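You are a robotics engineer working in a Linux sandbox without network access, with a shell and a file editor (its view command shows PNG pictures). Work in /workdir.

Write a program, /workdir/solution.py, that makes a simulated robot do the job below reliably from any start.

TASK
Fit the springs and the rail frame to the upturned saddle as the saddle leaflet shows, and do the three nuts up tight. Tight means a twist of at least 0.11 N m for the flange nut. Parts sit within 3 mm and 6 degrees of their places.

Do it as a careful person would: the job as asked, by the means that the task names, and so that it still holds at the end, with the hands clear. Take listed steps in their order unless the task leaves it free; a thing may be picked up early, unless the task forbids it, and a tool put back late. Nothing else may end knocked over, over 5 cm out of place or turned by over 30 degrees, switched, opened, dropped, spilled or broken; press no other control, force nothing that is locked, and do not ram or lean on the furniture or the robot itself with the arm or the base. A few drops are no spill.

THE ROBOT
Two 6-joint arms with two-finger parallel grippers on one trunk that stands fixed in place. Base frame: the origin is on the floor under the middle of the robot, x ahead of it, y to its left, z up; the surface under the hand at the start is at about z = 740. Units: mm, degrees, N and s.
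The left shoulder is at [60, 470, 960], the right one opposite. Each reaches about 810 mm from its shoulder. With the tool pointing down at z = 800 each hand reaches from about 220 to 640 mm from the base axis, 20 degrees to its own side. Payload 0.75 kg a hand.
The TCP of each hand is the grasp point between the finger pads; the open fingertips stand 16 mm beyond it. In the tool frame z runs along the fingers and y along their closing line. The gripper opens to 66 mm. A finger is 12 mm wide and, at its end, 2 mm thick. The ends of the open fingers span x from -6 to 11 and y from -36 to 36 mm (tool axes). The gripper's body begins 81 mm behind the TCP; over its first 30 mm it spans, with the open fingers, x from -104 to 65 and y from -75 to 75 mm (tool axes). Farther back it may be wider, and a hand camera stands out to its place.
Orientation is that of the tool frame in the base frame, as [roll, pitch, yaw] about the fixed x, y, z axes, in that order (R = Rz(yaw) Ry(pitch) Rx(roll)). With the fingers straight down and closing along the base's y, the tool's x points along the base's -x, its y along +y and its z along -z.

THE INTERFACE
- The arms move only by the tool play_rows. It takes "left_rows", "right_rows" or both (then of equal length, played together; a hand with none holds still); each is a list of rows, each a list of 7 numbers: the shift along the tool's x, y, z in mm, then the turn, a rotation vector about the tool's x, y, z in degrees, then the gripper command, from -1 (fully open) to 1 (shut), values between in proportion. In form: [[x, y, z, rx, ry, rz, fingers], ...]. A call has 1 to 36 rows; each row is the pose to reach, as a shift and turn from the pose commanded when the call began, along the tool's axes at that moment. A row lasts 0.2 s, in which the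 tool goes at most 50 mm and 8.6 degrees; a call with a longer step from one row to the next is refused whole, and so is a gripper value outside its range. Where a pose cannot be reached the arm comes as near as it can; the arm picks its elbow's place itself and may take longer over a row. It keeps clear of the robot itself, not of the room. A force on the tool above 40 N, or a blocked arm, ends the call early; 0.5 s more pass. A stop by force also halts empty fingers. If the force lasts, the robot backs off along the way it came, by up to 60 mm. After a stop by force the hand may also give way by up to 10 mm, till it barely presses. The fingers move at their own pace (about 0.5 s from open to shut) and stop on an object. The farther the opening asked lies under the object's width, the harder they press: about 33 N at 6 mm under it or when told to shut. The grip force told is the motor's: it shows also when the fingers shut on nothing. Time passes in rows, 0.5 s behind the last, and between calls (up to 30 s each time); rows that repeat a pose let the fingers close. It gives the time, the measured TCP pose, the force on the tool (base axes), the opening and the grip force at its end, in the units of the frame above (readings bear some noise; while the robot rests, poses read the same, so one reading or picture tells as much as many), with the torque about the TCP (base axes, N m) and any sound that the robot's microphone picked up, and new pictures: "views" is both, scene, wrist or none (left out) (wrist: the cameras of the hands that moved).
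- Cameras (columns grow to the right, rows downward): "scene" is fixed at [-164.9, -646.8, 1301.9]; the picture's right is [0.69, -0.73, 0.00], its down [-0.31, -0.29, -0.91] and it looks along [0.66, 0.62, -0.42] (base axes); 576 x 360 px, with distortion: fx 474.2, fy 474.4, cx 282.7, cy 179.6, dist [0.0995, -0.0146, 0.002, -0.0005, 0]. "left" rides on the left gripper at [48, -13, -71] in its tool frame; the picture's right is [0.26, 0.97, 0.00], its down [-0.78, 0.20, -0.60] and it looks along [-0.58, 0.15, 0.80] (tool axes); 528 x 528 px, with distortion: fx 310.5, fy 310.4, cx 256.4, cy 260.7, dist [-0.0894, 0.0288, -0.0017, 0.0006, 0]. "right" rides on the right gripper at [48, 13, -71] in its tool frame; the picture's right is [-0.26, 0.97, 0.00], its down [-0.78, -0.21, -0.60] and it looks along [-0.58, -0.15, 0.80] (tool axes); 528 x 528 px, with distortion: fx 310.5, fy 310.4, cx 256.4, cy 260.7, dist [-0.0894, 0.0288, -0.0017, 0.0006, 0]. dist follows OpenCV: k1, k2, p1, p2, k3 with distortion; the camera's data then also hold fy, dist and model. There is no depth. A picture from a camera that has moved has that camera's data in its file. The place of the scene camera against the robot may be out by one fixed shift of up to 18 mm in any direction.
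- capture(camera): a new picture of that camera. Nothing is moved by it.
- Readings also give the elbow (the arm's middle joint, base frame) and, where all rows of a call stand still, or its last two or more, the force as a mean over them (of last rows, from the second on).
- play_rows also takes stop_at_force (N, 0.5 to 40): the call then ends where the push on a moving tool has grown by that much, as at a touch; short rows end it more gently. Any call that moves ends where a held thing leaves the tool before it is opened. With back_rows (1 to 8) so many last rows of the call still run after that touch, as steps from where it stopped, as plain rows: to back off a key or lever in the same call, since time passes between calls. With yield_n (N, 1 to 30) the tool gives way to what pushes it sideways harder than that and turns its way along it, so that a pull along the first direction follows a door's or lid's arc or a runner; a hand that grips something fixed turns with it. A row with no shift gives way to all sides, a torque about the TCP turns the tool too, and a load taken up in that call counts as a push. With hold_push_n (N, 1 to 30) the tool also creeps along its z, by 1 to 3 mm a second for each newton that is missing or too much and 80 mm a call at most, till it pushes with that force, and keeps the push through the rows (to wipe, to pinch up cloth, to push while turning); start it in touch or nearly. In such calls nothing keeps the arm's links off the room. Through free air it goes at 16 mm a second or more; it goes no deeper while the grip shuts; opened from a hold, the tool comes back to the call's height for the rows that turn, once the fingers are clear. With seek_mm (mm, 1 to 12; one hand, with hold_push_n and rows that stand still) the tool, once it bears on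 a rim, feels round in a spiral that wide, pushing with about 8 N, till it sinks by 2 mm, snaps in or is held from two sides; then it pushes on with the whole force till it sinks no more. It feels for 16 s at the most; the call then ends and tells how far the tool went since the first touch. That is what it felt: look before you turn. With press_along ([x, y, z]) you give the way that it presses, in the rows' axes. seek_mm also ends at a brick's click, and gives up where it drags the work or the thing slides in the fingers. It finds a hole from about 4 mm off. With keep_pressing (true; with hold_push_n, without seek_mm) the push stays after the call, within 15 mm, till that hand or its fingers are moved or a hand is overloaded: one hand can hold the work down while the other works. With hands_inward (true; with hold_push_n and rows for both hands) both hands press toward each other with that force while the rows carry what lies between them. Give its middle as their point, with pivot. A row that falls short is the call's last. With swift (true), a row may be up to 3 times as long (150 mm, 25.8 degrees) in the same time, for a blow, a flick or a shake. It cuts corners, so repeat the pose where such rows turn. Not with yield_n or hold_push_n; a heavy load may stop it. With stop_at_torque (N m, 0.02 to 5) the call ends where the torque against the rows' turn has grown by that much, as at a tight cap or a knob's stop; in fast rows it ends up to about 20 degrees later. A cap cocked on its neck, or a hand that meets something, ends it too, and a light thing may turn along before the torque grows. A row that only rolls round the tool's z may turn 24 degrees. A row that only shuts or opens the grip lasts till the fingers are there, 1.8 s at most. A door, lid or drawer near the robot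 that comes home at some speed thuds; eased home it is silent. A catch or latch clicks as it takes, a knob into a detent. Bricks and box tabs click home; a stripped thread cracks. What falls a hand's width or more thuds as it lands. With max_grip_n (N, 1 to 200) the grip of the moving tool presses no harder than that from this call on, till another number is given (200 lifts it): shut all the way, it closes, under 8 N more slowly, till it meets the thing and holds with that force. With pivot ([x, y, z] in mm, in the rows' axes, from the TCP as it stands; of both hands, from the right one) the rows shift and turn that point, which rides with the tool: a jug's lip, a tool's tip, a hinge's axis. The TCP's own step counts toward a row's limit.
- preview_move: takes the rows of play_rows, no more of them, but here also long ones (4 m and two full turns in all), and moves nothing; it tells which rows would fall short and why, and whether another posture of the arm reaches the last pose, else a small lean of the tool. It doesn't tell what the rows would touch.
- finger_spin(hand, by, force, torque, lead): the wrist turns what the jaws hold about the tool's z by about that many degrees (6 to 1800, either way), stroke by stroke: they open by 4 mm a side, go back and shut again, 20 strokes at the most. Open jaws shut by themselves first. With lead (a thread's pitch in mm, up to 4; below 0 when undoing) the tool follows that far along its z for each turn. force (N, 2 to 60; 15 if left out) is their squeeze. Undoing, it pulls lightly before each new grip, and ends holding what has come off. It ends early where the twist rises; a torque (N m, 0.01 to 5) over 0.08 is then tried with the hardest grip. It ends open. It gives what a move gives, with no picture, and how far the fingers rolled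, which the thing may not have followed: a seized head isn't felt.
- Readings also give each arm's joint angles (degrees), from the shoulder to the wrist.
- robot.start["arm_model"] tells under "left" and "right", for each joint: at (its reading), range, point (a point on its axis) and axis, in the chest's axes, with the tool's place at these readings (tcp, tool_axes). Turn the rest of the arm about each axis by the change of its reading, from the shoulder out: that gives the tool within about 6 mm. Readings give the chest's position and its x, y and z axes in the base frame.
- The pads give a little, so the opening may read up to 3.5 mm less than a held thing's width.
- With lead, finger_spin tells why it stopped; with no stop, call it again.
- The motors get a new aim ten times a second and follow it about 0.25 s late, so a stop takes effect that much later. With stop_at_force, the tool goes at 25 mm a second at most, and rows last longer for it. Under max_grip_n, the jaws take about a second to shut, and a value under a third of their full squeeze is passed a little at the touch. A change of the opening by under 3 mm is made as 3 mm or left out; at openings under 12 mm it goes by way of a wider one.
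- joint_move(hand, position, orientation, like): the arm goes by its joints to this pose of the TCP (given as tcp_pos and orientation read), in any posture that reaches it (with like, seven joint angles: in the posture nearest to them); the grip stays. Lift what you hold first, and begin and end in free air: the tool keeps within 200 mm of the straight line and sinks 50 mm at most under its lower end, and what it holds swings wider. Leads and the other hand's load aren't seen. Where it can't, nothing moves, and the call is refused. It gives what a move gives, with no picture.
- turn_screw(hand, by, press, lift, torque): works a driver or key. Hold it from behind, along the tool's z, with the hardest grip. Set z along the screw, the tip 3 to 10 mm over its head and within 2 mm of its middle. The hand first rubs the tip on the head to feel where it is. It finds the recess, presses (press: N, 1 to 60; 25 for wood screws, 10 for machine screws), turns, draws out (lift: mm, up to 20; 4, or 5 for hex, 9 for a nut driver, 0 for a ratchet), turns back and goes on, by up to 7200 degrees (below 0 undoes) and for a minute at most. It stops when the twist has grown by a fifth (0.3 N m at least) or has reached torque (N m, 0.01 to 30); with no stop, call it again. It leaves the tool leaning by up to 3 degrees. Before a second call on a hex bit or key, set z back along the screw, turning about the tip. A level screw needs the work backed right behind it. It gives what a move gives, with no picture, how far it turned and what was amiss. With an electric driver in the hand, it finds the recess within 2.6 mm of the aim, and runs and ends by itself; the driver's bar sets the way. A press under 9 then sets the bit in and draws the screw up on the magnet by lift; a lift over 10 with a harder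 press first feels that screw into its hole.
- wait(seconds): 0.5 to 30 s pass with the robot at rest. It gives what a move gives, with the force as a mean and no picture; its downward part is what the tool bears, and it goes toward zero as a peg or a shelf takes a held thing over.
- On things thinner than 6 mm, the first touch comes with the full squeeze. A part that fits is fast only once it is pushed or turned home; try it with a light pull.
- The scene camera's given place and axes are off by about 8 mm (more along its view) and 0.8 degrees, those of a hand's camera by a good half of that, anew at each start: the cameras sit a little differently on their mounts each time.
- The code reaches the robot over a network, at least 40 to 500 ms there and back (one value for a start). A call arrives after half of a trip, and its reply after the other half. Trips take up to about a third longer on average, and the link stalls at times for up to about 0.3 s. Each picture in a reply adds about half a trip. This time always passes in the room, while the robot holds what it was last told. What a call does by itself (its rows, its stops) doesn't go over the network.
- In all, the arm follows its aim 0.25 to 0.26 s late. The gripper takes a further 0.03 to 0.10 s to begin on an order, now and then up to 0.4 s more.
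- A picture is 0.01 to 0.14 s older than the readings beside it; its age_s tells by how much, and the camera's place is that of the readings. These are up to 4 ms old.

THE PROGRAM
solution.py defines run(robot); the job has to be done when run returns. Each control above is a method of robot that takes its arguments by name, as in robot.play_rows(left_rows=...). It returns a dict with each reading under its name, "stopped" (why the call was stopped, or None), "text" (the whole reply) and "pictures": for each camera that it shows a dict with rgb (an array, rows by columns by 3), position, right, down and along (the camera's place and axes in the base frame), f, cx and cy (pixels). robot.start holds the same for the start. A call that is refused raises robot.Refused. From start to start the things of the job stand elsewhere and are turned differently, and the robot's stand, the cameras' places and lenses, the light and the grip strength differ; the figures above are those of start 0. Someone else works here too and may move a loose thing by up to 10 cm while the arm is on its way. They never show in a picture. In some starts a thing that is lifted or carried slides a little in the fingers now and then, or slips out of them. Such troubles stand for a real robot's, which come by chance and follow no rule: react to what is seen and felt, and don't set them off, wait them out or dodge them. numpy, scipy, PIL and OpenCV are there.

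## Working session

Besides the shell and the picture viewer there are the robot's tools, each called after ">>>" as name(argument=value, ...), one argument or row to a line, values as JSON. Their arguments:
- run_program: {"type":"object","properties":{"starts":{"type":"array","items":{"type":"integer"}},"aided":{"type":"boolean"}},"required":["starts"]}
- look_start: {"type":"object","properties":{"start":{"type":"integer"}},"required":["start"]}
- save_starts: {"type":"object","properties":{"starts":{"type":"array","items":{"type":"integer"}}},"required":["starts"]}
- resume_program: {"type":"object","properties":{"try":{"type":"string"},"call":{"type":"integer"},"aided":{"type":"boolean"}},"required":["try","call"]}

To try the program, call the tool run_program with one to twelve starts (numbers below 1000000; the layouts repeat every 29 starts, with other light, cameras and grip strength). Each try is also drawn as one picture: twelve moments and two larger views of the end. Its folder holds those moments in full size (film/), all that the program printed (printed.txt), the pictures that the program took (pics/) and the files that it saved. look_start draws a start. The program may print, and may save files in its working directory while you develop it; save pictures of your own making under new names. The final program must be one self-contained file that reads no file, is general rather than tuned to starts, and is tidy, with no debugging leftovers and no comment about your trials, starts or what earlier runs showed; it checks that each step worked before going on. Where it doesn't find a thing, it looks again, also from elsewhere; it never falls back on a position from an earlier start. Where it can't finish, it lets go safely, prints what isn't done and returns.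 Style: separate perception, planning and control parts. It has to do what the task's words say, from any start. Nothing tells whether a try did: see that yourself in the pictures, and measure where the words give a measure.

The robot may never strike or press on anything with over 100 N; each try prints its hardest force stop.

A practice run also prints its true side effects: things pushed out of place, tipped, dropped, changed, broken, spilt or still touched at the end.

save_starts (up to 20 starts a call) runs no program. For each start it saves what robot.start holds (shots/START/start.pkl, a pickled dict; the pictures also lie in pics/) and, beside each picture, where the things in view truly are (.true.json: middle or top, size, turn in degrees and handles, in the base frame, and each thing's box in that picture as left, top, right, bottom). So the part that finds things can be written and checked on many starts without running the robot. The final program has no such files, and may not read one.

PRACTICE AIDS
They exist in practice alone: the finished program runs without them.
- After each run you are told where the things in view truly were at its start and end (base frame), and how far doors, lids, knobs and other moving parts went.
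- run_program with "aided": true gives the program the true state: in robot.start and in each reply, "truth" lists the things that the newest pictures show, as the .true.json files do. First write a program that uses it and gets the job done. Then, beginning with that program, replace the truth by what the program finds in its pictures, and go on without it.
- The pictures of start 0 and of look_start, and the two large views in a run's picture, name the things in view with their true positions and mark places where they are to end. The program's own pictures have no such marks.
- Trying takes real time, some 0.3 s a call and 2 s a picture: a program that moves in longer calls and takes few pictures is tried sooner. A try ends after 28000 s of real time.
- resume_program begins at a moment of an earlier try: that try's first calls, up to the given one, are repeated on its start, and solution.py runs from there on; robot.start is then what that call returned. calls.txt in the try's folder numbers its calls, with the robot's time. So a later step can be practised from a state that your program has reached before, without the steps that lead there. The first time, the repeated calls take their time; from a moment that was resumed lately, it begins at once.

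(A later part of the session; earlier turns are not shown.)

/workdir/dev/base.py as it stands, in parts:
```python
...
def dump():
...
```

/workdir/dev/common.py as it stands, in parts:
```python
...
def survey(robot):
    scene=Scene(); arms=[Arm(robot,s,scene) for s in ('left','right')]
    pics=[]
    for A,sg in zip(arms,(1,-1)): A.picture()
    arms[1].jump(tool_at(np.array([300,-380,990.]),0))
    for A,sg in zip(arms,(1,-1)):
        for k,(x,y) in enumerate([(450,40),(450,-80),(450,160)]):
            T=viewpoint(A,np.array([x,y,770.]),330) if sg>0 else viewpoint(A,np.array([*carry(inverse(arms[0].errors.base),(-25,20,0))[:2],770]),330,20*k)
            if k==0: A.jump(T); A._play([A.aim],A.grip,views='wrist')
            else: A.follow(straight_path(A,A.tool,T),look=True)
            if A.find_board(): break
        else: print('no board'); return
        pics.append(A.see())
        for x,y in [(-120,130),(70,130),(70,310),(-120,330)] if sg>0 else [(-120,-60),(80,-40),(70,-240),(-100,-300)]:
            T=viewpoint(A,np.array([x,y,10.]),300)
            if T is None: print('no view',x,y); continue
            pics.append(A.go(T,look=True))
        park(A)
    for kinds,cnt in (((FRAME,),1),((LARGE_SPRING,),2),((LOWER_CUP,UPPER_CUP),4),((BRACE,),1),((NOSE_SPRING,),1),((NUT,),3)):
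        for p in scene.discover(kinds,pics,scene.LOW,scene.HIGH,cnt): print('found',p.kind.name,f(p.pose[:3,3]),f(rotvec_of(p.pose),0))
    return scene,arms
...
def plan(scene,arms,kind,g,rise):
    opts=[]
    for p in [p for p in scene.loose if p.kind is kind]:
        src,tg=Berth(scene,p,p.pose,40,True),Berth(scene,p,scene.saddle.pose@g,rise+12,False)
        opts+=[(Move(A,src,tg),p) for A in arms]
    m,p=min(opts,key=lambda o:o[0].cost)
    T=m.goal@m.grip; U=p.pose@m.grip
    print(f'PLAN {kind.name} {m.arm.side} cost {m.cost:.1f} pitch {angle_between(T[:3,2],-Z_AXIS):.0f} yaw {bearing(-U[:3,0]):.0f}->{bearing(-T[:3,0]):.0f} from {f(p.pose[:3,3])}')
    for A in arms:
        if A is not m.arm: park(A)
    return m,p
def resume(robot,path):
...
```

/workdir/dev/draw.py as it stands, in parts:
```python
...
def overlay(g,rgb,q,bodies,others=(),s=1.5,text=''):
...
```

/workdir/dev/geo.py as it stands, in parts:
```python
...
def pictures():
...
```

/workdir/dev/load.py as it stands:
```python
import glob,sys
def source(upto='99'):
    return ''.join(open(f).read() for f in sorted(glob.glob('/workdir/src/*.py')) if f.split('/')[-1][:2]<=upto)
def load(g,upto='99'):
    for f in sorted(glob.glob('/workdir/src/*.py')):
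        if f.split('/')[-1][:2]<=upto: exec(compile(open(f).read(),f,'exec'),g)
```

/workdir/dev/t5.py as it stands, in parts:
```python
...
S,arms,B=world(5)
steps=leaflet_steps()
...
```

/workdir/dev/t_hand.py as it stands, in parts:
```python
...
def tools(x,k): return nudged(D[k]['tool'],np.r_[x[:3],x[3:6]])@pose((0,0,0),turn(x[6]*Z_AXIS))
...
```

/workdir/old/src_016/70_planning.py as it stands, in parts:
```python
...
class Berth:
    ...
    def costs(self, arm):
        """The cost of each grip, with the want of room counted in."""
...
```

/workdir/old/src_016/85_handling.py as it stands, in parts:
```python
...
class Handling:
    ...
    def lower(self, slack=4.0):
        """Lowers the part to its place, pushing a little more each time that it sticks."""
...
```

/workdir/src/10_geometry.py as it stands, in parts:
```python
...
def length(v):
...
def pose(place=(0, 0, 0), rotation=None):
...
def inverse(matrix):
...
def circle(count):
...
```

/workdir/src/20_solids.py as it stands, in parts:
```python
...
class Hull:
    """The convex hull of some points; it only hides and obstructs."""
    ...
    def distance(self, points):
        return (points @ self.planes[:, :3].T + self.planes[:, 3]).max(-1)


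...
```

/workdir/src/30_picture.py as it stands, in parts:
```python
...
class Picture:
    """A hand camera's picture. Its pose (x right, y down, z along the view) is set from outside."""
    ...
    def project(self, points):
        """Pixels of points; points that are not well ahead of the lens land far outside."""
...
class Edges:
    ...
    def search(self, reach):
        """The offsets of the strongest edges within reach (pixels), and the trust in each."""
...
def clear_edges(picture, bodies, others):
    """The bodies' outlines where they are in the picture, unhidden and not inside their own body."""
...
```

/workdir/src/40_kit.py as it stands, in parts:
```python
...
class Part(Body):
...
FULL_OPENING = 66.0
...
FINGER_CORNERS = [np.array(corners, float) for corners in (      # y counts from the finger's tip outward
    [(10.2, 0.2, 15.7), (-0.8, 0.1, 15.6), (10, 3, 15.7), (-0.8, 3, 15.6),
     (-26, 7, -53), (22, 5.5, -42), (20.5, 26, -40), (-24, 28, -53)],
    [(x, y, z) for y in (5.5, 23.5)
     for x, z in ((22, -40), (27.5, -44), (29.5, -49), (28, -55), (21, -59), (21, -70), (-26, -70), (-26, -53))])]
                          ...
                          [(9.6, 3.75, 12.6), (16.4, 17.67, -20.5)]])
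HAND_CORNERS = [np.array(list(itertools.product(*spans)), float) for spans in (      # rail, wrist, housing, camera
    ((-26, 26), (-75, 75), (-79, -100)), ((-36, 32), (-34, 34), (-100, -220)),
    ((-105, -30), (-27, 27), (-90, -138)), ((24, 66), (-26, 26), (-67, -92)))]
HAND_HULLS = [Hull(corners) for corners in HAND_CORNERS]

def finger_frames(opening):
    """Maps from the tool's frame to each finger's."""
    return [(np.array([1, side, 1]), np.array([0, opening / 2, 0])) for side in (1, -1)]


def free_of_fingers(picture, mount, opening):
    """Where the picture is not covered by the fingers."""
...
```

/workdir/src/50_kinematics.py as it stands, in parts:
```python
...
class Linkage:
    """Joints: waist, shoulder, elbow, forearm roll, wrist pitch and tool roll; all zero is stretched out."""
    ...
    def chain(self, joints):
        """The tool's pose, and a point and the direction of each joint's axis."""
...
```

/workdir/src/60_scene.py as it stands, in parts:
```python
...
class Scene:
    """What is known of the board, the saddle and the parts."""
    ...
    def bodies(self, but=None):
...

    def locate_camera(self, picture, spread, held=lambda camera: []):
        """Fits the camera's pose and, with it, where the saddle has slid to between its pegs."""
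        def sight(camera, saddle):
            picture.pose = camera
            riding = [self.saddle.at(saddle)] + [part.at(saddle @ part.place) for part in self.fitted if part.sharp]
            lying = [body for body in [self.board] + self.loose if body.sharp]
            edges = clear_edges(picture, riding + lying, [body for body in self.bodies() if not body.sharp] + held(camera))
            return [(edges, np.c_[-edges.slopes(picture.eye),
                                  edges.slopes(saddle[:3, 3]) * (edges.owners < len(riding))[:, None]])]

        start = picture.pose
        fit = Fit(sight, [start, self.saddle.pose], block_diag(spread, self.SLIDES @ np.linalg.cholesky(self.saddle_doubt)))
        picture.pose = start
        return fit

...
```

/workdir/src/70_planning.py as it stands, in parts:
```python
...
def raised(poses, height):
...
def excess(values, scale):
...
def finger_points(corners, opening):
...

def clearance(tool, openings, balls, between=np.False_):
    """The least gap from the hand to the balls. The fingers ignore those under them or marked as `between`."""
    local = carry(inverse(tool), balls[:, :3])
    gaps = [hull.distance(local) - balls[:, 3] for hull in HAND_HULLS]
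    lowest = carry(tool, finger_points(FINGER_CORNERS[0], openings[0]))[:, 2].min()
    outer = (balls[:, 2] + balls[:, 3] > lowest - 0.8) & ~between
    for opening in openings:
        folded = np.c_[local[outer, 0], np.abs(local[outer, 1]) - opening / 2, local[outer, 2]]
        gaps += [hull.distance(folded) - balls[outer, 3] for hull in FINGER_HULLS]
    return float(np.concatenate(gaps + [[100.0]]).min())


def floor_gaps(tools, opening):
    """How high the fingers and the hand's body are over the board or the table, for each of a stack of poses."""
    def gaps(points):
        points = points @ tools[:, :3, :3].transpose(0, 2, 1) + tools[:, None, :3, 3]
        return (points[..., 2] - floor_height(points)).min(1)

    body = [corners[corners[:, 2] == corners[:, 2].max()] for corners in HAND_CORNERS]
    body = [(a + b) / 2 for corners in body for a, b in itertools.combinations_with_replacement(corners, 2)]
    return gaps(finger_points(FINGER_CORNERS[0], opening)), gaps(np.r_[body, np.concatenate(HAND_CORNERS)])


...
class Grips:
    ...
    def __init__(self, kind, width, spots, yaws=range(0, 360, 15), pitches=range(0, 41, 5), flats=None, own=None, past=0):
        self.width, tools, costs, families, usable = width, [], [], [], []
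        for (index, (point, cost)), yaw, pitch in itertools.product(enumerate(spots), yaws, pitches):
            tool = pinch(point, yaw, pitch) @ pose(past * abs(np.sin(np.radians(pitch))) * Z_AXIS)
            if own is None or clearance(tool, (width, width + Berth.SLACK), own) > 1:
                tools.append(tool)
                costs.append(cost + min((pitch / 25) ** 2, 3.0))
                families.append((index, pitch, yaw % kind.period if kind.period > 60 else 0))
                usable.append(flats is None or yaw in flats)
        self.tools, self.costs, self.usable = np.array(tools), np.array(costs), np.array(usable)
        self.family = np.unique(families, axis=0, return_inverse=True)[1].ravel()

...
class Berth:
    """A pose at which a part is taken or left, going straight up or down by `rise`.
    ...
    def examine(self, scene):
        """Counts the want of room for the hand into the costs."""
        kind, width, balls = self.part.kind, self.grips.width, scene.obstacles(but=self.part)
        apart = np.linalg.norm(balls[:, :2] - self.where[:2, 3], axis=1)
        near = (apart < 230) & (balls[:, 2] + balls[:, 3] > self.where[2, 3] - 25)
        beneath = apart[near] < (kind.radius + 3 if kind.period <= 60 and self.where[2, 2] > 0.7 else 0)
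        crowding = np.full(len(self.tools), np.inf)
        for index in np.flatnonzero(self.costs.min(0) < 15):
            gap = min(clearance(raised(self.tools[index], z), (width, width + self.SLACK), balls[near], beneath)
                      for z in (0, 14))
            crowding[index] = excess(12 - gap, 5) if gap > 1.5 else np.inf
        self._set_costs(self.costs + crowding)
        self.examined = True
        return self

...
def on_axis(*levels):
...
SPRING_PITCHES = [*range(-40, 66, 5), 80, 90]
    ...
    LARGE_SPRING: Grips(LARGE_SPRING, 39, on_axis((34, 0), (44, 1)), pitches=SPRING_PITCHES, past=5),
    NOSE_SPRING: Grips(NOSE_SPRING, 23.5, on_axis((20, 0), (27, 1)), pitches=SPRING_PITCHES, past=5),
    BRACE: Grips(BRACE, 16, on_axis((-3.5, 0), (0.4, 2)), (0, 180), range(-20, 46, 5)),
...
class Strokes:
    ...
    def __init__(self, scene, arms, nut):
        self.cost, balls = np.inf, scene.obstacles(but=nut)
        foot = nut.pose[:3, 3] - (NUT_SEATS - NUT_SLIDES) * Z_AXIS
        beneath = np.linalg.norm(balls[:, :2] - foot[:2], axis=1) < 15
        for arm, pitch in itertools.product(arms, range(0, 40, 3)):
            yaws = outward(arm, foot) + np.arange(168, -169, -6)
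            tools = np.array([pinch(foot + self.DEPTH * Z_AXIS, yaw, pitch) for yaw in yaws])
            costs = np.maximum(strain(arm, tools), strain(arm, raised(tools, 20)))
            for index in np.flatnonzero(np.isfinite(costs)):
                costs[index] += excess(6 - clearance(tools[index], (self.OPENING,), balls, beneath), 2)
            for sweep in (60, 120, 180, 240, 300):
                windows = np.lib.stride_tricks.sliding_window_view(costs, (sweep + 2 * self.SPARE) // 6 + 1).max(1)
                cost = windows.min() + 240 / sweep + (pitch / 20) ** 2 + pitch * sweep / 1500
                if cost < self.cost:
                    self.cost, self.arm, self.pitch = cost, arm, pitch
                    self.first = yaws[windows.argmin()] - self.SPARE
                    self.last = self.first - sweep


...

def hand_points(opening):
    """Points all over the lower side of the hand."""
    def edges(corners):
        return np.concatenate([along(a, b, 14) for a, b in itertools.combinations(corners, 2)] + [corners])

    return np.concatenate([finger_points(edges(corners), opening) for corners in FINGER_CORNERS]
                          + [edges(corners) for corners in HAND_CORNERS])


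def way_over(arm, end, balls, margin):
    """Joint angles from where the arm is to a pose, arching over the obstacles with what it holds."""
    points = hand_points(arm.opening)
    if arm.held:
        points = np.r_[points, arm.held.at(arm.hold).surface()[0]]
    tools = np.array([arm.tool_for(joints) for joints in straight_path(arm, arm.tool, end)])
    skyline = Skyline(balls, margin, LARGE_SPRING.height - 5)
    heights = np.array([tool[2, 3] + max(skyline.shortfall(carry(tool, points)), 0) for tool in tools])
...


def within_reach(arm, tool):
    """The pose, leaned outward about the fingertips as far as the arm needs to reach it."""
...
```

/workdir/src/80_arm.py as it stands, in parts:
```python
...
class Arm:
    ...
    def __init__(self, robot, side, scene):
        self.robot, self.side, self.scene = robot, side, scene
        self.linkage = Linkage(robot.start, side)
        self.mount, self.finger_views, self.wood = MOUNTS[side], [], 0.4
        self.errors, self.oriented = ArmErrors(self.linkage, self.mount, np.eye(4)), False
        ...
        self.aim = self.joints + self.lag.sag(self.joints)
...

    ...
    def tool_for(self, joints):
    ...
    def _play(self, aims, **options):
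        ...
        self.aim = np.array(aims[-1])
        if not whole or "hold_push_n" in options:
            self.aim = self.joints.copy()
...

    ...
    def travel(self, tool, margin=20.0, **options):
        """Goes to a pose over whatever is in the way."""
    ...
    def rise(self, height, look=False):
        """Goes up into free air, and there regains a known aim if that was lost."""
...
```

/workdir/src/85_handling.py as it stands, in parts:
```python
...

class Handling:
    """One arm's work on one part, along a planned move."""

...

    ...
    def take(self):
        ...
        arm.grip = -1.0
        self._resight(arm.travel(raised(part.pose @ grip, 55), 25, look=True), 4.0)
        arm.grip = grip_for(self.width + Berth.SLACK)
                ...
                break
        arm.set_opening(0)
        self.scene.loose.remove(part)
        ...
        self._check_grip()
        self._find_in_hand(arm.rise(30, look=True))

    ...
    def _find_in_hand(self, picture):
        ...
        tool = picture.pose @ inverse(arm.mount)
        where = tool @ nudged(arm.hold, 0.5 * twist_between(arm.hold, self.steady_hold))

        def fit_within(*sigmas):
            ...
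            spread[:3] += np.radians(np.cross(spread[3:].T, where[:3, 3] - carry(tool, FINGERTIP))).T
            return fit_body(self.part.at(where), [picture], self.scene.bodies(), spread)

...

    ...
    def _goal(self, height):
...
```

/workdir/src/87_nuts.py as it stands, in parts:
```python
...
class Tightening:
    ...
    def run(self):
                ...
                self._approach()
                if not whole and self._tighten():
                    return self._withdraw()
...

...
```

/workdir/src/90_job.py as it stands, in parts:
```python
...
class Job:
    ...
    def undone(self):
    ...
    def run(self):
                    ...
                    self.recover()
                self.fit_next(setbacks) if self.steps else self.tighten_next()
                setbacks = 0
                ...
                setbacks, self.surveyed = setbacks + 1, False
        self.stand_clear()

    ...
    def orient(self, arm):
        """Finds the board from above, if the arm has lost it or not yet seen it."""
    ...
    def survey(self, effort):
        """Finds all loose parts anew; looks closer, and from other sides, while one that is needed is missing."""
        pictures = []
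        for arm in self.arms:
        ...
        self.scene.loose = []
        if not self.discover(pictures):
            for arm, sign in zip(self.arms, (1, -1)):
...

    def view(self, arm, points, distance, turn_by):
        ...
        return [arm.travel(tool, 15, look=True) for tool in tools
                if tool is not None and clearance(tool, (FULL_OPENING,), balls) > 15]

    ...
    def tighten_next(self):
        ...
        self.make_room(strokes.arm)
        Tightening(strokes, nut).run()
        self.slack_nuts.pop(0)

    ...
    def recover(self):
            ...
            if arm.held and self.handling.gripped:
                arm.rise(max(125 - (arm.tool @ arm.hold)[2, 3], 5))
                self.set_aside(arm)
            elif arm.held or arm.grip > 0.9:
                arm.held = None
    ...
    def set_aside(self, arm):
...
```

```bash
cd /workdir && python3 - <<'EOF'
s=open('src/40_kit.py').read()
a=s.index('HAND_CORNERS = ['); b=s.index('def finger_frames')
s=s[:a]+'''

class Hand:
    """The gripper's body as convex pieces. Its camera stands to one side, `sign` along y."""

    BLOCKS = (((-26, 26), (-75, 75), (-79, -100)), ((-28, 20), (-23, 23), (-100, -140)),
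              ((-36, 36), (-36, 36), (-140, -220)), ((-105, -30), (-27, 27), (-90, -138)))

    def __init__(self, sign):
        camera = list(itertools.product((46, 65), (6, 23), (-69, -88))) + [(22, 9, -86), (22, 2, -86), (22, 5, -94)]
        self.pieces = [np.array(list(itertools.product(*spans)), float) for spans in self.BLOCKS]
        self.pieces.append(np.array(camera, float) * (1, sign, 1))
        self.hulls = [Hull(corners) for corners in self.pieces]
        self.corners = np.concatenate(self.pieces)


HANDS = {"left": Hand(-1), "right": Hand(1)}


'''+s[b:]
open('src/40_kit.py','w').write(s)

s=open('src/70_planning.py').read()
s=s.replace('def clearance(tool, openings, balls, between=np.False_):','def clearance(hand, tool, openings, balls, between=np.False_):')
s=s.replace('for hull in HAND_HULLS]','for hull in hand.hulls]')
s=s.replace('''    body = [corners[corners[:, 2] == corners[:, 2].max()] for corners in HAND_CORNERS]
    body = [(a + b) / 2 for corners in body for a, b in itertools.combinations_with_replacement(corners, 2)]
    return gaps(finger_points(FINGER_CORNERS[0], opening)), gaps(np.r_[body, np.concatenate(HAND_CORNERS)])''',
'''    return gaps(finger_points(FINGER_CORNERS[0], opening)), gaps(np.r_[HANDS["left"].corners, HANDS["right"].corners])''')
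s=s.replace('if own is None or clearance(tool, (width, width + Berth.SLACK), own) > 1:','if own is None or min(clearance(hand, tool, (width, width + Berth.SLACK), own) for hand in HANDS.values()) > 1:')
s=s.replace('''        crowding = np.full(len(self.tools), np.inf)
        for index in np.flatnonzero(self.costs.min(0) < 15):
            gap = min(clearance(raised(self.tools[index], z), (width, width + self.SLACK), balls[near], beneath)
                      for z in (0, 14))
            crowding[index] = excess(12 - gap, 5) if gap > 1.5 else np.inf''','''        balls, crowding = balls[near], np.full(self.costs.shape, np.inf)
        for which, index in np.argwhere(self.costs < min(self.costs.min() + 8, 15)):
            hand, tool = self.arms[which].hand, self.tools[index]
            gap = min(clearance(hand, raised(tool, z), (width, width + self.SLACK), balls, beneath) for z in (0, 14))
            crowding[which, index] = excess(12 - gap, 5) if gap > 1.5 else np.inf''')
s=s.replace('excess(6 - clearance(tools[index]','excess(6 - clearance(arm.hand, tools[index]')
s=s.replace('def hand_points(opening):','def hand_points(hand, opening):').replace('for corners in HAND_CORNERS])','for corners in hand.pieces])').replace('hand_points(arm.opening)','hand_points(arm.hand, arm.opening)')
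s=s.replace('''on_axis((20, 0), (27, 1)), pitches=SPRING_PITCHES, past=5)''','''on_axis((20, 0), (30, 1)), range(0, 360, 10), SPRING_PITCHES, past=5)''')
open('src/70_planning.py','w').write(s)
s=open('src/80_arm.py').read()
s=s.replace("self.linkage = Linkage(robot.start, side)\n","self.linkage, self.hand = Linkage(robot.start, side), HANDS[side]\n")
open('src/80_arm.py','w').write(s)
s=open('src/90_job.py').read()
s=s.replace("clearance(tool, (FULL_OPENING,), balls)","clearance(arm.hand, tool, (FULL_OPENING,), balls)")
open('src/90_job.py','w').write(s)
EOF
cd dev; python3 t_plan.py 5 2 21; python3 -m cProfile -s cumtime t_plan.py 2 | head -45
```

```text
5 [530.  60.] l2.3p20 | l1.4p0 | l0.9p15 | l0.0p0 | l1.2p15 | l0.0p0 | --- | r0.6p12>r3.9p35 | l0.7p5 | r0.5p15>l0.6p15 | r0.2p10>l0.6p15 | r1.2p25 | l p15 s60 | l p0 s240 | r p18 s60 46s worst 8.6
2 [480. -90.] r4.4p25 | l2.1p10 | r1.5p25 | l0.4p10 | l2.5p30 | l0.7p10 | l0.1p0>r0.8p10 | r0.2p0 | l2.5p25 | r1.7p25 | r0.2p5 | r0.0p0 | r p27 s60 | r p0 s240 | r p0 s240 65s worst 25.7
21 [ 480. -140.] r1.4p15 | l3.0p20 | r1.2p15 | l2.0p20 | l4.0p40 | l1.5p20 | l0.0p0>r0.2p0 | r0.0p0 | l6.1p45 | r0.7p15 | r0.0p0 | r0.1p0 | r p18 s60 | r p0 s240 | r p0 s240 69s worst 32.9
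2 [480. -90.] r4.4p25 | l2.1p10 | r1.5p25 | l0.4p10 | l2.5p30 | l0.7p10 | l0.1p0>r0.8p10 | r0.2p0 | l2.5p25 | r1.7p25 | r0.2p5 | r0.0p0 | r p27 s60 | r p0 s240 | r p0 s240 69s worst 26.6
         6714536 function calls (6696974 primitive calls) in 70.948 seconds

   Ordered by: cumulative time

   ncalls  tottime  percall  cumtime  percall filename:lineno(function)
    562/1    0.007    0.000   70.954   70.954 {built-in method builtins.exec}
        1    0.002    0.002   70.953   70.953 t_plan.py:1(<module>)
    42949    5.469    0.000   66.701    0.002 70_planning.py:90(clearance)
       13    0.001    0.000   63.364    4.874 70_planning.py:252(plan_move)
    34964    0.063    0.000   61.559    0.002 {built-in method builtins.min}
       41    0.266    0.006   61.486    1.500 70_planning.py:161(examine)
    59160    0.119    0.000   60.929    0.001 70_planning.py:170(<genexpr>)
   382979   11.604    0.000   55.590    0.000 20_solids.py:205(distance)
   473074   44.305    0.000   44.305    0.000 {method 'reduce' of 'numpy.ufunc' objects}
   384064    0.219    0.000   43.991    0.000 {method 'max' of 'numpy.ndarray' objects}
   384076    0.138    0.000   43.772    0.000 _methods.py:41(_amax)
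       18    0.001    0.000   19.531    1.085 70_planning.py:235(cheapest_route)
        3    0.032    0.011    5.974    1.991 70_planning.py:272(__init__)
    85342    1.774    0.000    2.432    0.000 _index_tricks_impl.py:344(__getitem__)
       73    0.005    0.000    2.317    0.032 __init__.py:1(<module>)
      158    0.024    0.000    1.825    0.012 70_planning.py:149(__init__)
        1    0.002    0.002    1.637    1.637 70_planning.py:211(rests)
    680/1    0.005    0.000    1.597    1.597 <frozen importlib._bootstrap>:1349(_find_and_load)
    678/1    0.004    0.000    1.597    1.597 <frozen importlib._bootstrap>:1304(_find_and_load_unlocked)
    650/1    0.003    0.000    1.597    1.597 <frozen importlib._bootstrap>:911(_load_unlocked)
    530/1    0.002    0.000    1.597    1.597 <frozen importlib._bootstrap_external>:1017(exec_module)
   1607/3    0.003    0.000    1.597    0.532 <frozen importlib._bootstrap>:480(_call_with_frames_removed)
        1    0.000    0.000    1.596    1.596 off.py:1(<module>)
    86984    1.560    0.000    1.591    0.000 10_geometry.py:53(carry)
        1    0.005    0.005    1.548    1.548 load.py:4(load)
      158    0.039    0.000    1.222    0.008 70_planning.py:102(floor_gaps)
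      316    0.442    0.001    1.174    0.004 70_planning.py:104(gaps)
    43107    0.531    0.000    0.834    0.000 70_planning.py:86(finger_points)
        1    0.001    0.001    0.764    0.764 70_planning.py:1(<module>)
        7    0.032    0.005    0.763    0.109 70_planning.py:123(__init__)
        1    0.000    0.000    0.729    0.729 10_geometry.py:1(<module>)
      316    0.330    0.001    0.700    0.002 40_kit.py:54(floor_height)
   521/33    0.001    0.000    0.671    0.020 {built-in method builtins.__import__}
   542/74    0.002    0.000    0.654    0.009 <frozen importlib._bootstrap>:1398(_handle_fromlist)
     2592    0.002    0.000    0.568    0.000 70_planning.py:127(<genexpr>)
      800    0.035    0.000    0.560    0.001 70_planning.py:23(strain)
    99567    0.180    0.000    0.543    0.000 10_geometry.py:37(pose)
        1    0.000    0.000    0.537    0.537 _interpolate.py:1(<module>)
      800    0.033    0.000    0.509    0.001 80_arm.py:83(joints_for)
```

```bash
cd /workdir && python3 - <<'EOF'
s=open('src/20_solids.py').read()
s=s.replace("return (points @ self.planes[:, :3].T + self.planes[:, 3]).max(-1)","return (self.planes[:, :3] @ points.T + self.planes[:, 3:]).max(0)")
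open('src/20_solids.py','w').write(s)
s=open('src/70_planning.py').read()
s=s.replace("crowding[which, index] = excess(12 - gap, 5) if gap > 1.5 else np.inf","crowding[which, index] = excess(12 - gap, 5) + excess(2 - gap, 1) if gap > -1.5 else np.inf")
s=s.replace("on_axis((20, 0), (30, 1))","on_axis((20, 0), (31, 1))")
open('src/70_planning.py','w').write(s)
EOF
cd dev; python3 t_plan.py 5 2 21
```

```text
5 [530.  60.] l2.3p20 | l1.4p0 | l0.9p15 | l0.0p0 | l1.2p15 | l0.0p0 | l8.1p35 | r0.6p12>r3.9p35 | l0.7p5 | r0.5p15>l0.6p15 | r0.2p10>l0.6p15 | r1.2p25 | l p15 s60 | l p0 s240 | r p18 s60 19s worst 5.6
2 [480. -90.] r4.4p25 | l2.1p10 | r1.5p25 | l0.4p10 | l2.5p30 | l0.7p10 | l0.1p0>r0.8p10 | r0.2p0 | l2.5p25 | r1.7p25 | r0.2p5 | r0.0p0 | r p27 s60 | r p0 s240 | r p0 s240 21s worst 9.0
21 [ 480. -140.] r1.4p15 | l3.0p20 | r1.2p15 | l2.0p20 | l4.0p40 | l1.5p20 | l0.0p0>r0.2p0 | r0.0p0 | l6.1p45 | r0.7p15 | r0.0p0 | r0.1p0 | r p18 s60 | r p0 s240 | r p0 s240 23s worst 11.5
```

```bash
cd /workdir && df -h . | tail -1; du -sh runs; ls runs/013_start9 runs/013_start9/pics | head -40; head -20 runs/013_start9/calls.txt | cut -c1-200; cat runs/013_start9/pics/005_left.json 2>/dev/null | head -c 600; free -m
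```

```text
/dev/vda        252G  2.2G   79G   3% /
584M	runs
runs/013_start9:
calls.txt
ck_done0.pkl
ck_done1.pkl
ck_done2.pkl
ck_done3.pkl
ck_done4.pkl
ck_done5.pkl
ck_done6.pkl
ck_done7.pkl
ck_done8.pkl
ck_survey.pkl
film
film.png
log.pkl
ov
pics
printed.txt
solution.py
trace.txt

runs/013_start9/pics:
000_left.json
000_left.png
000_right.json
000_right.png
000_scene.json
000_scene.png
003_left.json
003_left.png
004_left.json
004_left.png
006_left.json
006_left.png
007_left.json
007_left.png
009_left.json
009_left.png
013_right.json
013_right.png
1 1.5 s joint_move
2 3.1 s joint_move
3 4.0 s play_rows
4 6.9 s play_rows
5 9.8 s play_rows
6 12.7 s play_rows
7 16.0 s play_rows
8 19.1 s play_rows
9 20.9 s joint_move
10 21.8 s play_rows
11 24.6 s play_rows
12 27.7 s play_rows
13 30.7 s play_rows
14 33.9 s play_rows
15 36.3 s play_rows
16 59.2 s play_rows
17 61.7 s play_rows
18 64.0 s play_rows
19 65.7 s play_rows
20 67.5 s play_rows
               total        used        free      shared  buff/cache   available
Mem:            3984         336        3578          13         290        3648
Swap:              0           0           0
```

```bash
cd /workdir && cp dev/hooks.py old/hooks_016.py && rm dev/common.py dev/t5.py && cat > dev/hooks.py <<'EOF'
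# dev-only logging
import pickle, os, time, sys, cv2, numpy as np
np.set_printoptions(precision=2,suppress=True,linewidth=220)
T0=time.time(); _out=None; _log=None; CALLS=[0]; LAST={}
_print=print
def print(*a):
    global _out
    if _out is None: _out=open('trace.txt','w',buffering=1)
    _print(*a,file=_out)
def log(**e):
    global _log
    if _log is None: _log=open('log.pkl','wb')
    pickle.dump(dict(e,call=CALLS[0]),_log); _log.flush()
def f(v,n=1): return '['+' '.join(f'{x:.{n}f}' for x in np.ravel(v))+']'
def _names(g):
    N={id(v):k for k,v in g.items() if isinstance(v,type) or type(v).__name__ in ('Kind','Hand')}
    for k,v in g.items():
        if type(v).__name__=='Kind': N[id(v.solids)]='solids:'+k
    for k,v in g['HANDS'].items(): N[id(v)]='hand:'+k
    return N
def checkpoint(g,robot,job):
    N=_names(g); N[id(robot)]='robot'
    class P(pickle.Pickler):
        def persistent_id(s,o):
            if type(o).__name__ in ('Picture','Handling') or (isinstance(o,dict) and 'pictures' in o): return 'none'
            return N.get(id(o)) if not (isinstance(o,type) and o.__module__ in ('builtins','numpy')) else None
    P(open(f'ck_{CALLS[0]}.pkl','wb')).dump(job)
def restore(g,robot,path):
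    class U(pickle.Unpickler):
        def persistent_load(s,k): return robot if k=='robot' else None if k=='none' else g[k[7:]].solids if k.startswith('solids:') else g['HANDS'][k[5:]] if k.startswith('hand:') else g[k]
    return U(open(path,'rb')).load()
class Counted:
    def __init__(s,r): s.r=r; s.start=r.start; s.Refused=r.Refused
    def __getattr__(s,k):
        fn=getattr(s.r,k)
        def call(**a):
            CALLS[0]+=1; r=fn(**a); LAST['t']=r.get('time',0)
            if r.get('truth'): LAST['truth']=r['truth']
            head=r['text'].split('time:')[0].strip().replace('\n',' ')
            extra=[l for l in r['text'].split('\n') if 'sound' in l.lower() or 'heard' in l.lower()]
            if r['stopped'] or extra or 'hold_push_n' in a or 'reach' in head: print(f'   c{CALLS[0]} TEXT',{k:v for k,v in a.items() if 'rows' not in k},r['stopped'],'|',head[:400],extra)
            log(kind='call',control=k,args=a,reply={k:v for k,v in r.items() if k!='pictures'})
            return r
        return call
def wrap(cls,name,before=None,after=None):
    fn=getattr(cls,name)
    def w(s,*a,**k):
        if before: before(s,*a,**k)
        r=fn(s,*a,**k)
        if after: after(s,r,*a,**k)
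        return r
    setattr(cls,name,w)
def install(g):
    Arm,Job,H,T=g['Arm'],g['Job'],g['Handling'],g['Tightening']; st={}; tb,inv=g['twist_between'],g['inverse']
    def head(): return f"c{CALLS[0]} t{LAST.get('t',0):.0f} rt{time.time()-T0:.0f}"
    def followed(s,ok,path,**o):
        r=s.reply; k=s.side; e=tb(s.tool_for(path[-1]),s.tool)
        print(f"  {k[0]} {head()} tip {f(s.tip)} err {f(e)} q {f(s.joints,0)} F {f(r[k+'_force'],0)} tw {s.twist:.2f} op {s.opening}"+('' if ok else ' STOPPED'))
    wrap(Arm,'follow',after=followed)
    wrap(Arm,'turn_on',after=lambda s,r,c: print(f"  turn_on {head()} tw {s.twist:.2f} op {s.opening} yaw {g['bearing'](-s.tool[:3,0]):.1f} F {f(s.reply[s.side+'_force'],0)}"))
    wrap(Arm,'set_opening',after=lambda s,r,o: print(f"  set_opening {o} {head()} -> {s.opening} gf {s.reply[s.side+'_grasp_force']}"))
    wrap(Arm,'jump',after=lambda s,r,o: print(f"  jump {s.side[0]} {head()} tip {f(s.tip)} err {f(tb(o,s.tool))}"))
    wrap(g['Scene'],'locate_camera',after=lambda s,r,*a,**k: st.update(fit=r))
    def seen(s,q):
        ft=st['fit']; q.n=CALLS[0]; d=tb(ft.starts[0]@inv(s.mount),ft.pose@inv(s.mount))
        print(f"  see#{q.n} {s.side} share {ft.share:.2f} n {ft.count} d {f(d)} |u| {np.linalg.norm(ft.steps):.1f} sd {f(np.sqrt(np.diag(ft.covariance))[:3],2)} saddle {f(tb(g['SADDLE_ON_BOARD'],s.scene.saddle.pose)[[0,1,5]])}")
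        log(kind='see',side=s.side,pose=q.pose,start=ft.starts[0],spread=ft.spread,share=ft.share,mount=s.mount,opening=s.opening,joints=s.joints,wood=q.wood,
            hold=s.hold,held=s.held.kind.name if s.held else None,saddle=s.scene.saddle.pose,parts=[(p.kind.name,p.pose,p in s.scene.fitted) for p in s.scene.loose+s.scene.fitted])
    wrap(Arm,'see',after=seen)
    fb=g['fit_body']
    def fit_body(body,pictures,others,spread):
        ft=fb(body,pictures,others,spread); chain=[sys._getframe(k).f_code.co_name for k in (1,2,3,4)]
        if 'discover' not in chain:
            name=[v.name for k,v in g.items() if type(v).__name__=='Kind' and v.solids is body.solids]
            print(f"    fit({chain[1]}) #{getattr(pictures[0],'n','?')} share {ft.share:.2f} n {ft.count} d {f(tb(body.pose,ft.pose))} at {f(ft.pose[:3,3])} tilt {f(ft.pose[:2,2]*57.3)}")
            log(kind='fit',n=getattr(pictures[0],'n',None),pose=ft.pose,start=body.pose,name=name,share=ft.share,by=chain[1])
        return ft
    g['fit_body']=fit_body
    def found(s,r,*a,**k):
        for p in r: print('  FOUND',p.kind.name,f(p.pose[:3,3]),f(g['rotvec_of'](p.pose),0))
    wrap(g['Scene'],'discover',after=found)
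    def step(name):
        def before(s,*a):
            print(f'STEP {name}',s.steps[0].name if s.steps else len(s.slack_nuts),head()); checkpoint(g,s.arms[0].robot,s)
        return before
    wrap(Job,'fit_next',before=step('fit')); wrap(Job,'tighten_next',before=step('tighten'))
    for n in ('survey','recover','stand_clear'): wrap(Job,n,before=lambda s,*a,n=n: print('JOB',n,head()))
    def planned(s,r,m):
        w=m.source.arms.index(m.arm); A,B=m.source.where@m.grip,m.goal@m.grip; ab=g['angle_between']; Z=g['Z_AXIS']
        print(f"PLAN {s.kind.name} {m.arm.side} cost {m.source.taking[w,m.family]:.1f}+{m.target.leaving[w,m.family]:.1f} pitch {ab(A[:3,2],-Z):.0f}->{ab(B[:3,2],-Z):.0f} yaw {g['bearing'](-A[:3,0]):.0f}->{g['bearing'](-B[:3,0]):.0f} from {f(m.source.where[:3,3])} to {f(m.goal[:3,3])}")
    wrap(H,'__init__',after=planned)
    def held(s,r,*a):
        if s.place is not None: print(f"    IN HAND hold {f(tb(inv(s.move.grip),s.arm.hold))} miss {f(tb(s.arm.tool@s.arm.hold,s._goal(0)))}")
        else: print(f"    IN HAND hold {f(tb(inv(s.move.grip),s.arm.hold))}")
    wrap(H,'_find_in_hand',after=held)
    for n in ('_align','_thread','_lower','_let_go'): wrap(H,n,before=lambda s,*a,n=n: print(' ',n,a))
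    wrap(T,'__init__',after=lambda s,r,k,n: print(f'STROKES {k.arm.side} pitch {k.pitch} {k.first:.0f}..{k.last:.0f} cost {k.cost:.1f} nut {f(n.place[:3,3])}'))
    wrap(T,'_stroke',after=lambda s,r,*a: print(f'  STROKE whole {r} yaw {s.yaw:.0f} height {s._height:.2f} aside {f(s.aside[:2])}'))
    wrap(T,'_tighten',before=lambda s: print('  TIGHTEN'),after=lambda s,r: print('  TIGHT',r))
    def say(*a): print('SAY',head(),*a); _print(f'c{CALLS[0]}',*a)
    g['print']=say
def main(g,robot):
    install(g); R=Counted(robot)
    try:
        if robot.start.get('time',0)>0:
            path=open('/workdir/tmp/resume.txt').read().strip(); CALLS[0]=int(path.split('ck_')[1].split('.')[0])
            job=restore(g,R,path)
            for A in job.arms: A.reply=robot.start; A.finger_views=[None]*6
            if os.path.exists('/workdir/tmp/resume.py'): exec(open('/workdir/tmp/resume.py').read(),g,dict(job=job))
            job.run(); _print('undone',job.undone())
        else: g['run_job'](R)
    finally: _print('real time %.0f'%(time.time()-T0))
EOF
cat > dev/dev_solution.py <<'EOF'
import sys; sys.path.insert(0,'/workdir/dev')
import load, hooks; load.load(globals())
open('source.py','w').write(load.source())
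run_job=run
def run(robot): hooks.main(globals(),robot)
EOF
cp dev/dev_solution.py solution.py
cat > dev/off.py <<'EOF'
import sys,time,pickle,json,glob; sys.path.insert(0,'/workdir/dev')
import load; load.load(globals(),'99')
from draw import overlay
from sheet import sheet
from hooks import f
np.set_printoptions(precision=2,suppress=True,linewidth=200)
KINDS={k.name:k for k in (LOWER_CUP,UPPER_CUP,LARGE_SPRING,NOSE_SPRING,FRAME,BRACE,NUT)}
def rundir(r): return sorted(glob.glob(f'/workdir/runs/{r}*'))[-1]
def getlog(r):
    d=rundir(r); fh=open(d+'/log.pkl','rb'); out=[]
    while True:
        try: e=pickle.load(fh)
        except Exception: return out
        e['dir']=d; out.append(e)
def mkpic(e):
    stem=f"{e['dir']}/pics/{e['call']:03d}_{e['side']}"
    d=json.load(open(stem+'.json')); d['rgb']=np.ascontiguousarray(cv2.imread(stem+'.png')[...,::-1]); q=Picture(d); q.rgb=d['rgb']; q.pose=e['pose']; q.wood=e['wood']; q.n=e['call']; q.side=e['side']
    q.free=free_of_fingers(q,e['mount'],e['opening']); q.e=e; return q
def mkscene(e):
    S=Scene(); S.saddle.pose=e['saddle']
    for n,P,fitted in e['parts']:
        p=Part(KINDS[n],P); (S.fitted if fitted else S.loose).append(p)
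        if fitted: p.place=inverse(S.saddle.pose)@P
    return S
def heldof(e): return [Part(KINDS[e['held']],e['pose']@inverse(e['mount'])@e['hold'])] if e['held'] else []
def pics(r,ns=None): return [mkpic(e) for e in getlog(r) if e['kind']=='see' and (ns is None or e['call'] in ns)]
def truth(k):
    T={}
    for fn in glob.glob(f'/workdir/shots/{k%29}/pics/*.true.json'):
        for t in json.load(open(fn))['things']: T[(t['name'],tuple(t['centre']))]=t
    B=[np.array(c) for n,c in T if n=='saddle board'][0]; B[2]=749
    return [(n,np.array(c)-B,t.get('yaw'),t.get('tilt')) for (n,c),t in T.items()]
def zoom(q,bodies,others,c,r,size=300,text=''):
    d=length(q.eye-c); u=q.project(np.array(c,float)); s=size/(2*310*r/d)
    M=np.array([[s,0,size/2-s*u[0]],[0,s,size/2-s*u[1]]]); im=cv2.warpAffine(q.rgb,M,(size,size),flags=cv2.INTER_CUBIC)
    if bodies:
        E=clear_edges(q,bodies,others); off,tr=E.search(4)
        for k in range(len(off)):
            w=tr[k]/(1+(off[k]/1.5)**2)**2; p=M@np.r_[E.pixels[k],1]
            cv2.circle(im,tuple(np.rint(p*8).astype(int)),10,(0,255,0) if w.max()>.25 else (255,0,255),-1,cv2.LINE_AA,3)
            if tr[k,0]>0.3: cv2.line(im,tuple(np.rint(p*8).astype(int)),tuple(np.rint(M@np.r_[E.pixels[k]+off[k,0]*E.across[k],1]*8).astype(int)),(255,0,0),1,cv2.LINE_AA,3)
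    cv2.putText(im,f'{q.n} d{d:.0f} {text}',(3,14),0,.45,(255,255,0),1,cv2.LINE_AA); return im
def tile(ims,cols,path='/workdir/tmp/a.png'):
    ims=list(ims); ims+=[np.zeros_like(ims[0])]*(-len(ims)%cols)
    cv2.imwrite(path,np.vstack([np.hstack(ims[k:k+cols]) for k in range(0,len(ims),cols)])[...,::-1])
EOF
cat > dev/ov.py <<'EOF'
# ov.py RUN call... [raw]
from off import *
raw='raw' in sys.argv; ns=[int(a) for a in sys.argv[2:] if a.isdigit()]; s=1.0 if len(ns)>2 else 1.4
tile([overlay(globals(),q.rgb,q,[] if raw else mkscene(q.e).bodies()+heldof(q.e),s=s,text=f"#{q.n} {q.e['share']:.2f}") for q in pics(sys.argv[1],ns)],min(3,len(ns)))
EOF
cat runs/013_start9/pics/003_left.json | head -c 700; python3 - <<'EOF'
s=open('/workdir/src/90_job.py').read()
s=s.replace('''                arm.rise(max(125 - (arm.tool @ arm.hold)[2, 3], 5))
                self.set_aside(arm)''','''                arm.rise(max(125 - (arm.tool @ arm.hold)[2, 3], 5))
                self.orient(arm)
                self.set_aside(arm)''')
open('/workdir/src/90_job.py','w').write(s)
s=open('/workdir/src/85_handling.py').read()
s=s.replace("arm.travel(raised(part.pose @ grip, 55), 25, look=True)","arm.travel(within_reach(arm, raised(part.pose @ grip, 55)), 25, look=True)")
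open('/workdir/src/85_handling.py','w').write(s)
EOF
```

```text
{"position": [358.9, 122.6, 1082.5], "right": [0.544, 0.8391, 0.0019], "down": [0.6735, -0.438, 0.5954], "along": [0.5004, -0.3226, -0.8034], "f": 310.5, "cx": 256.4, "cy": 260.7, "fy": 310.4, "dist": [-0.0894, 0.0288, -0.0017, 0.0006, 0], "model": "radial", "age_s": 0.022}
```

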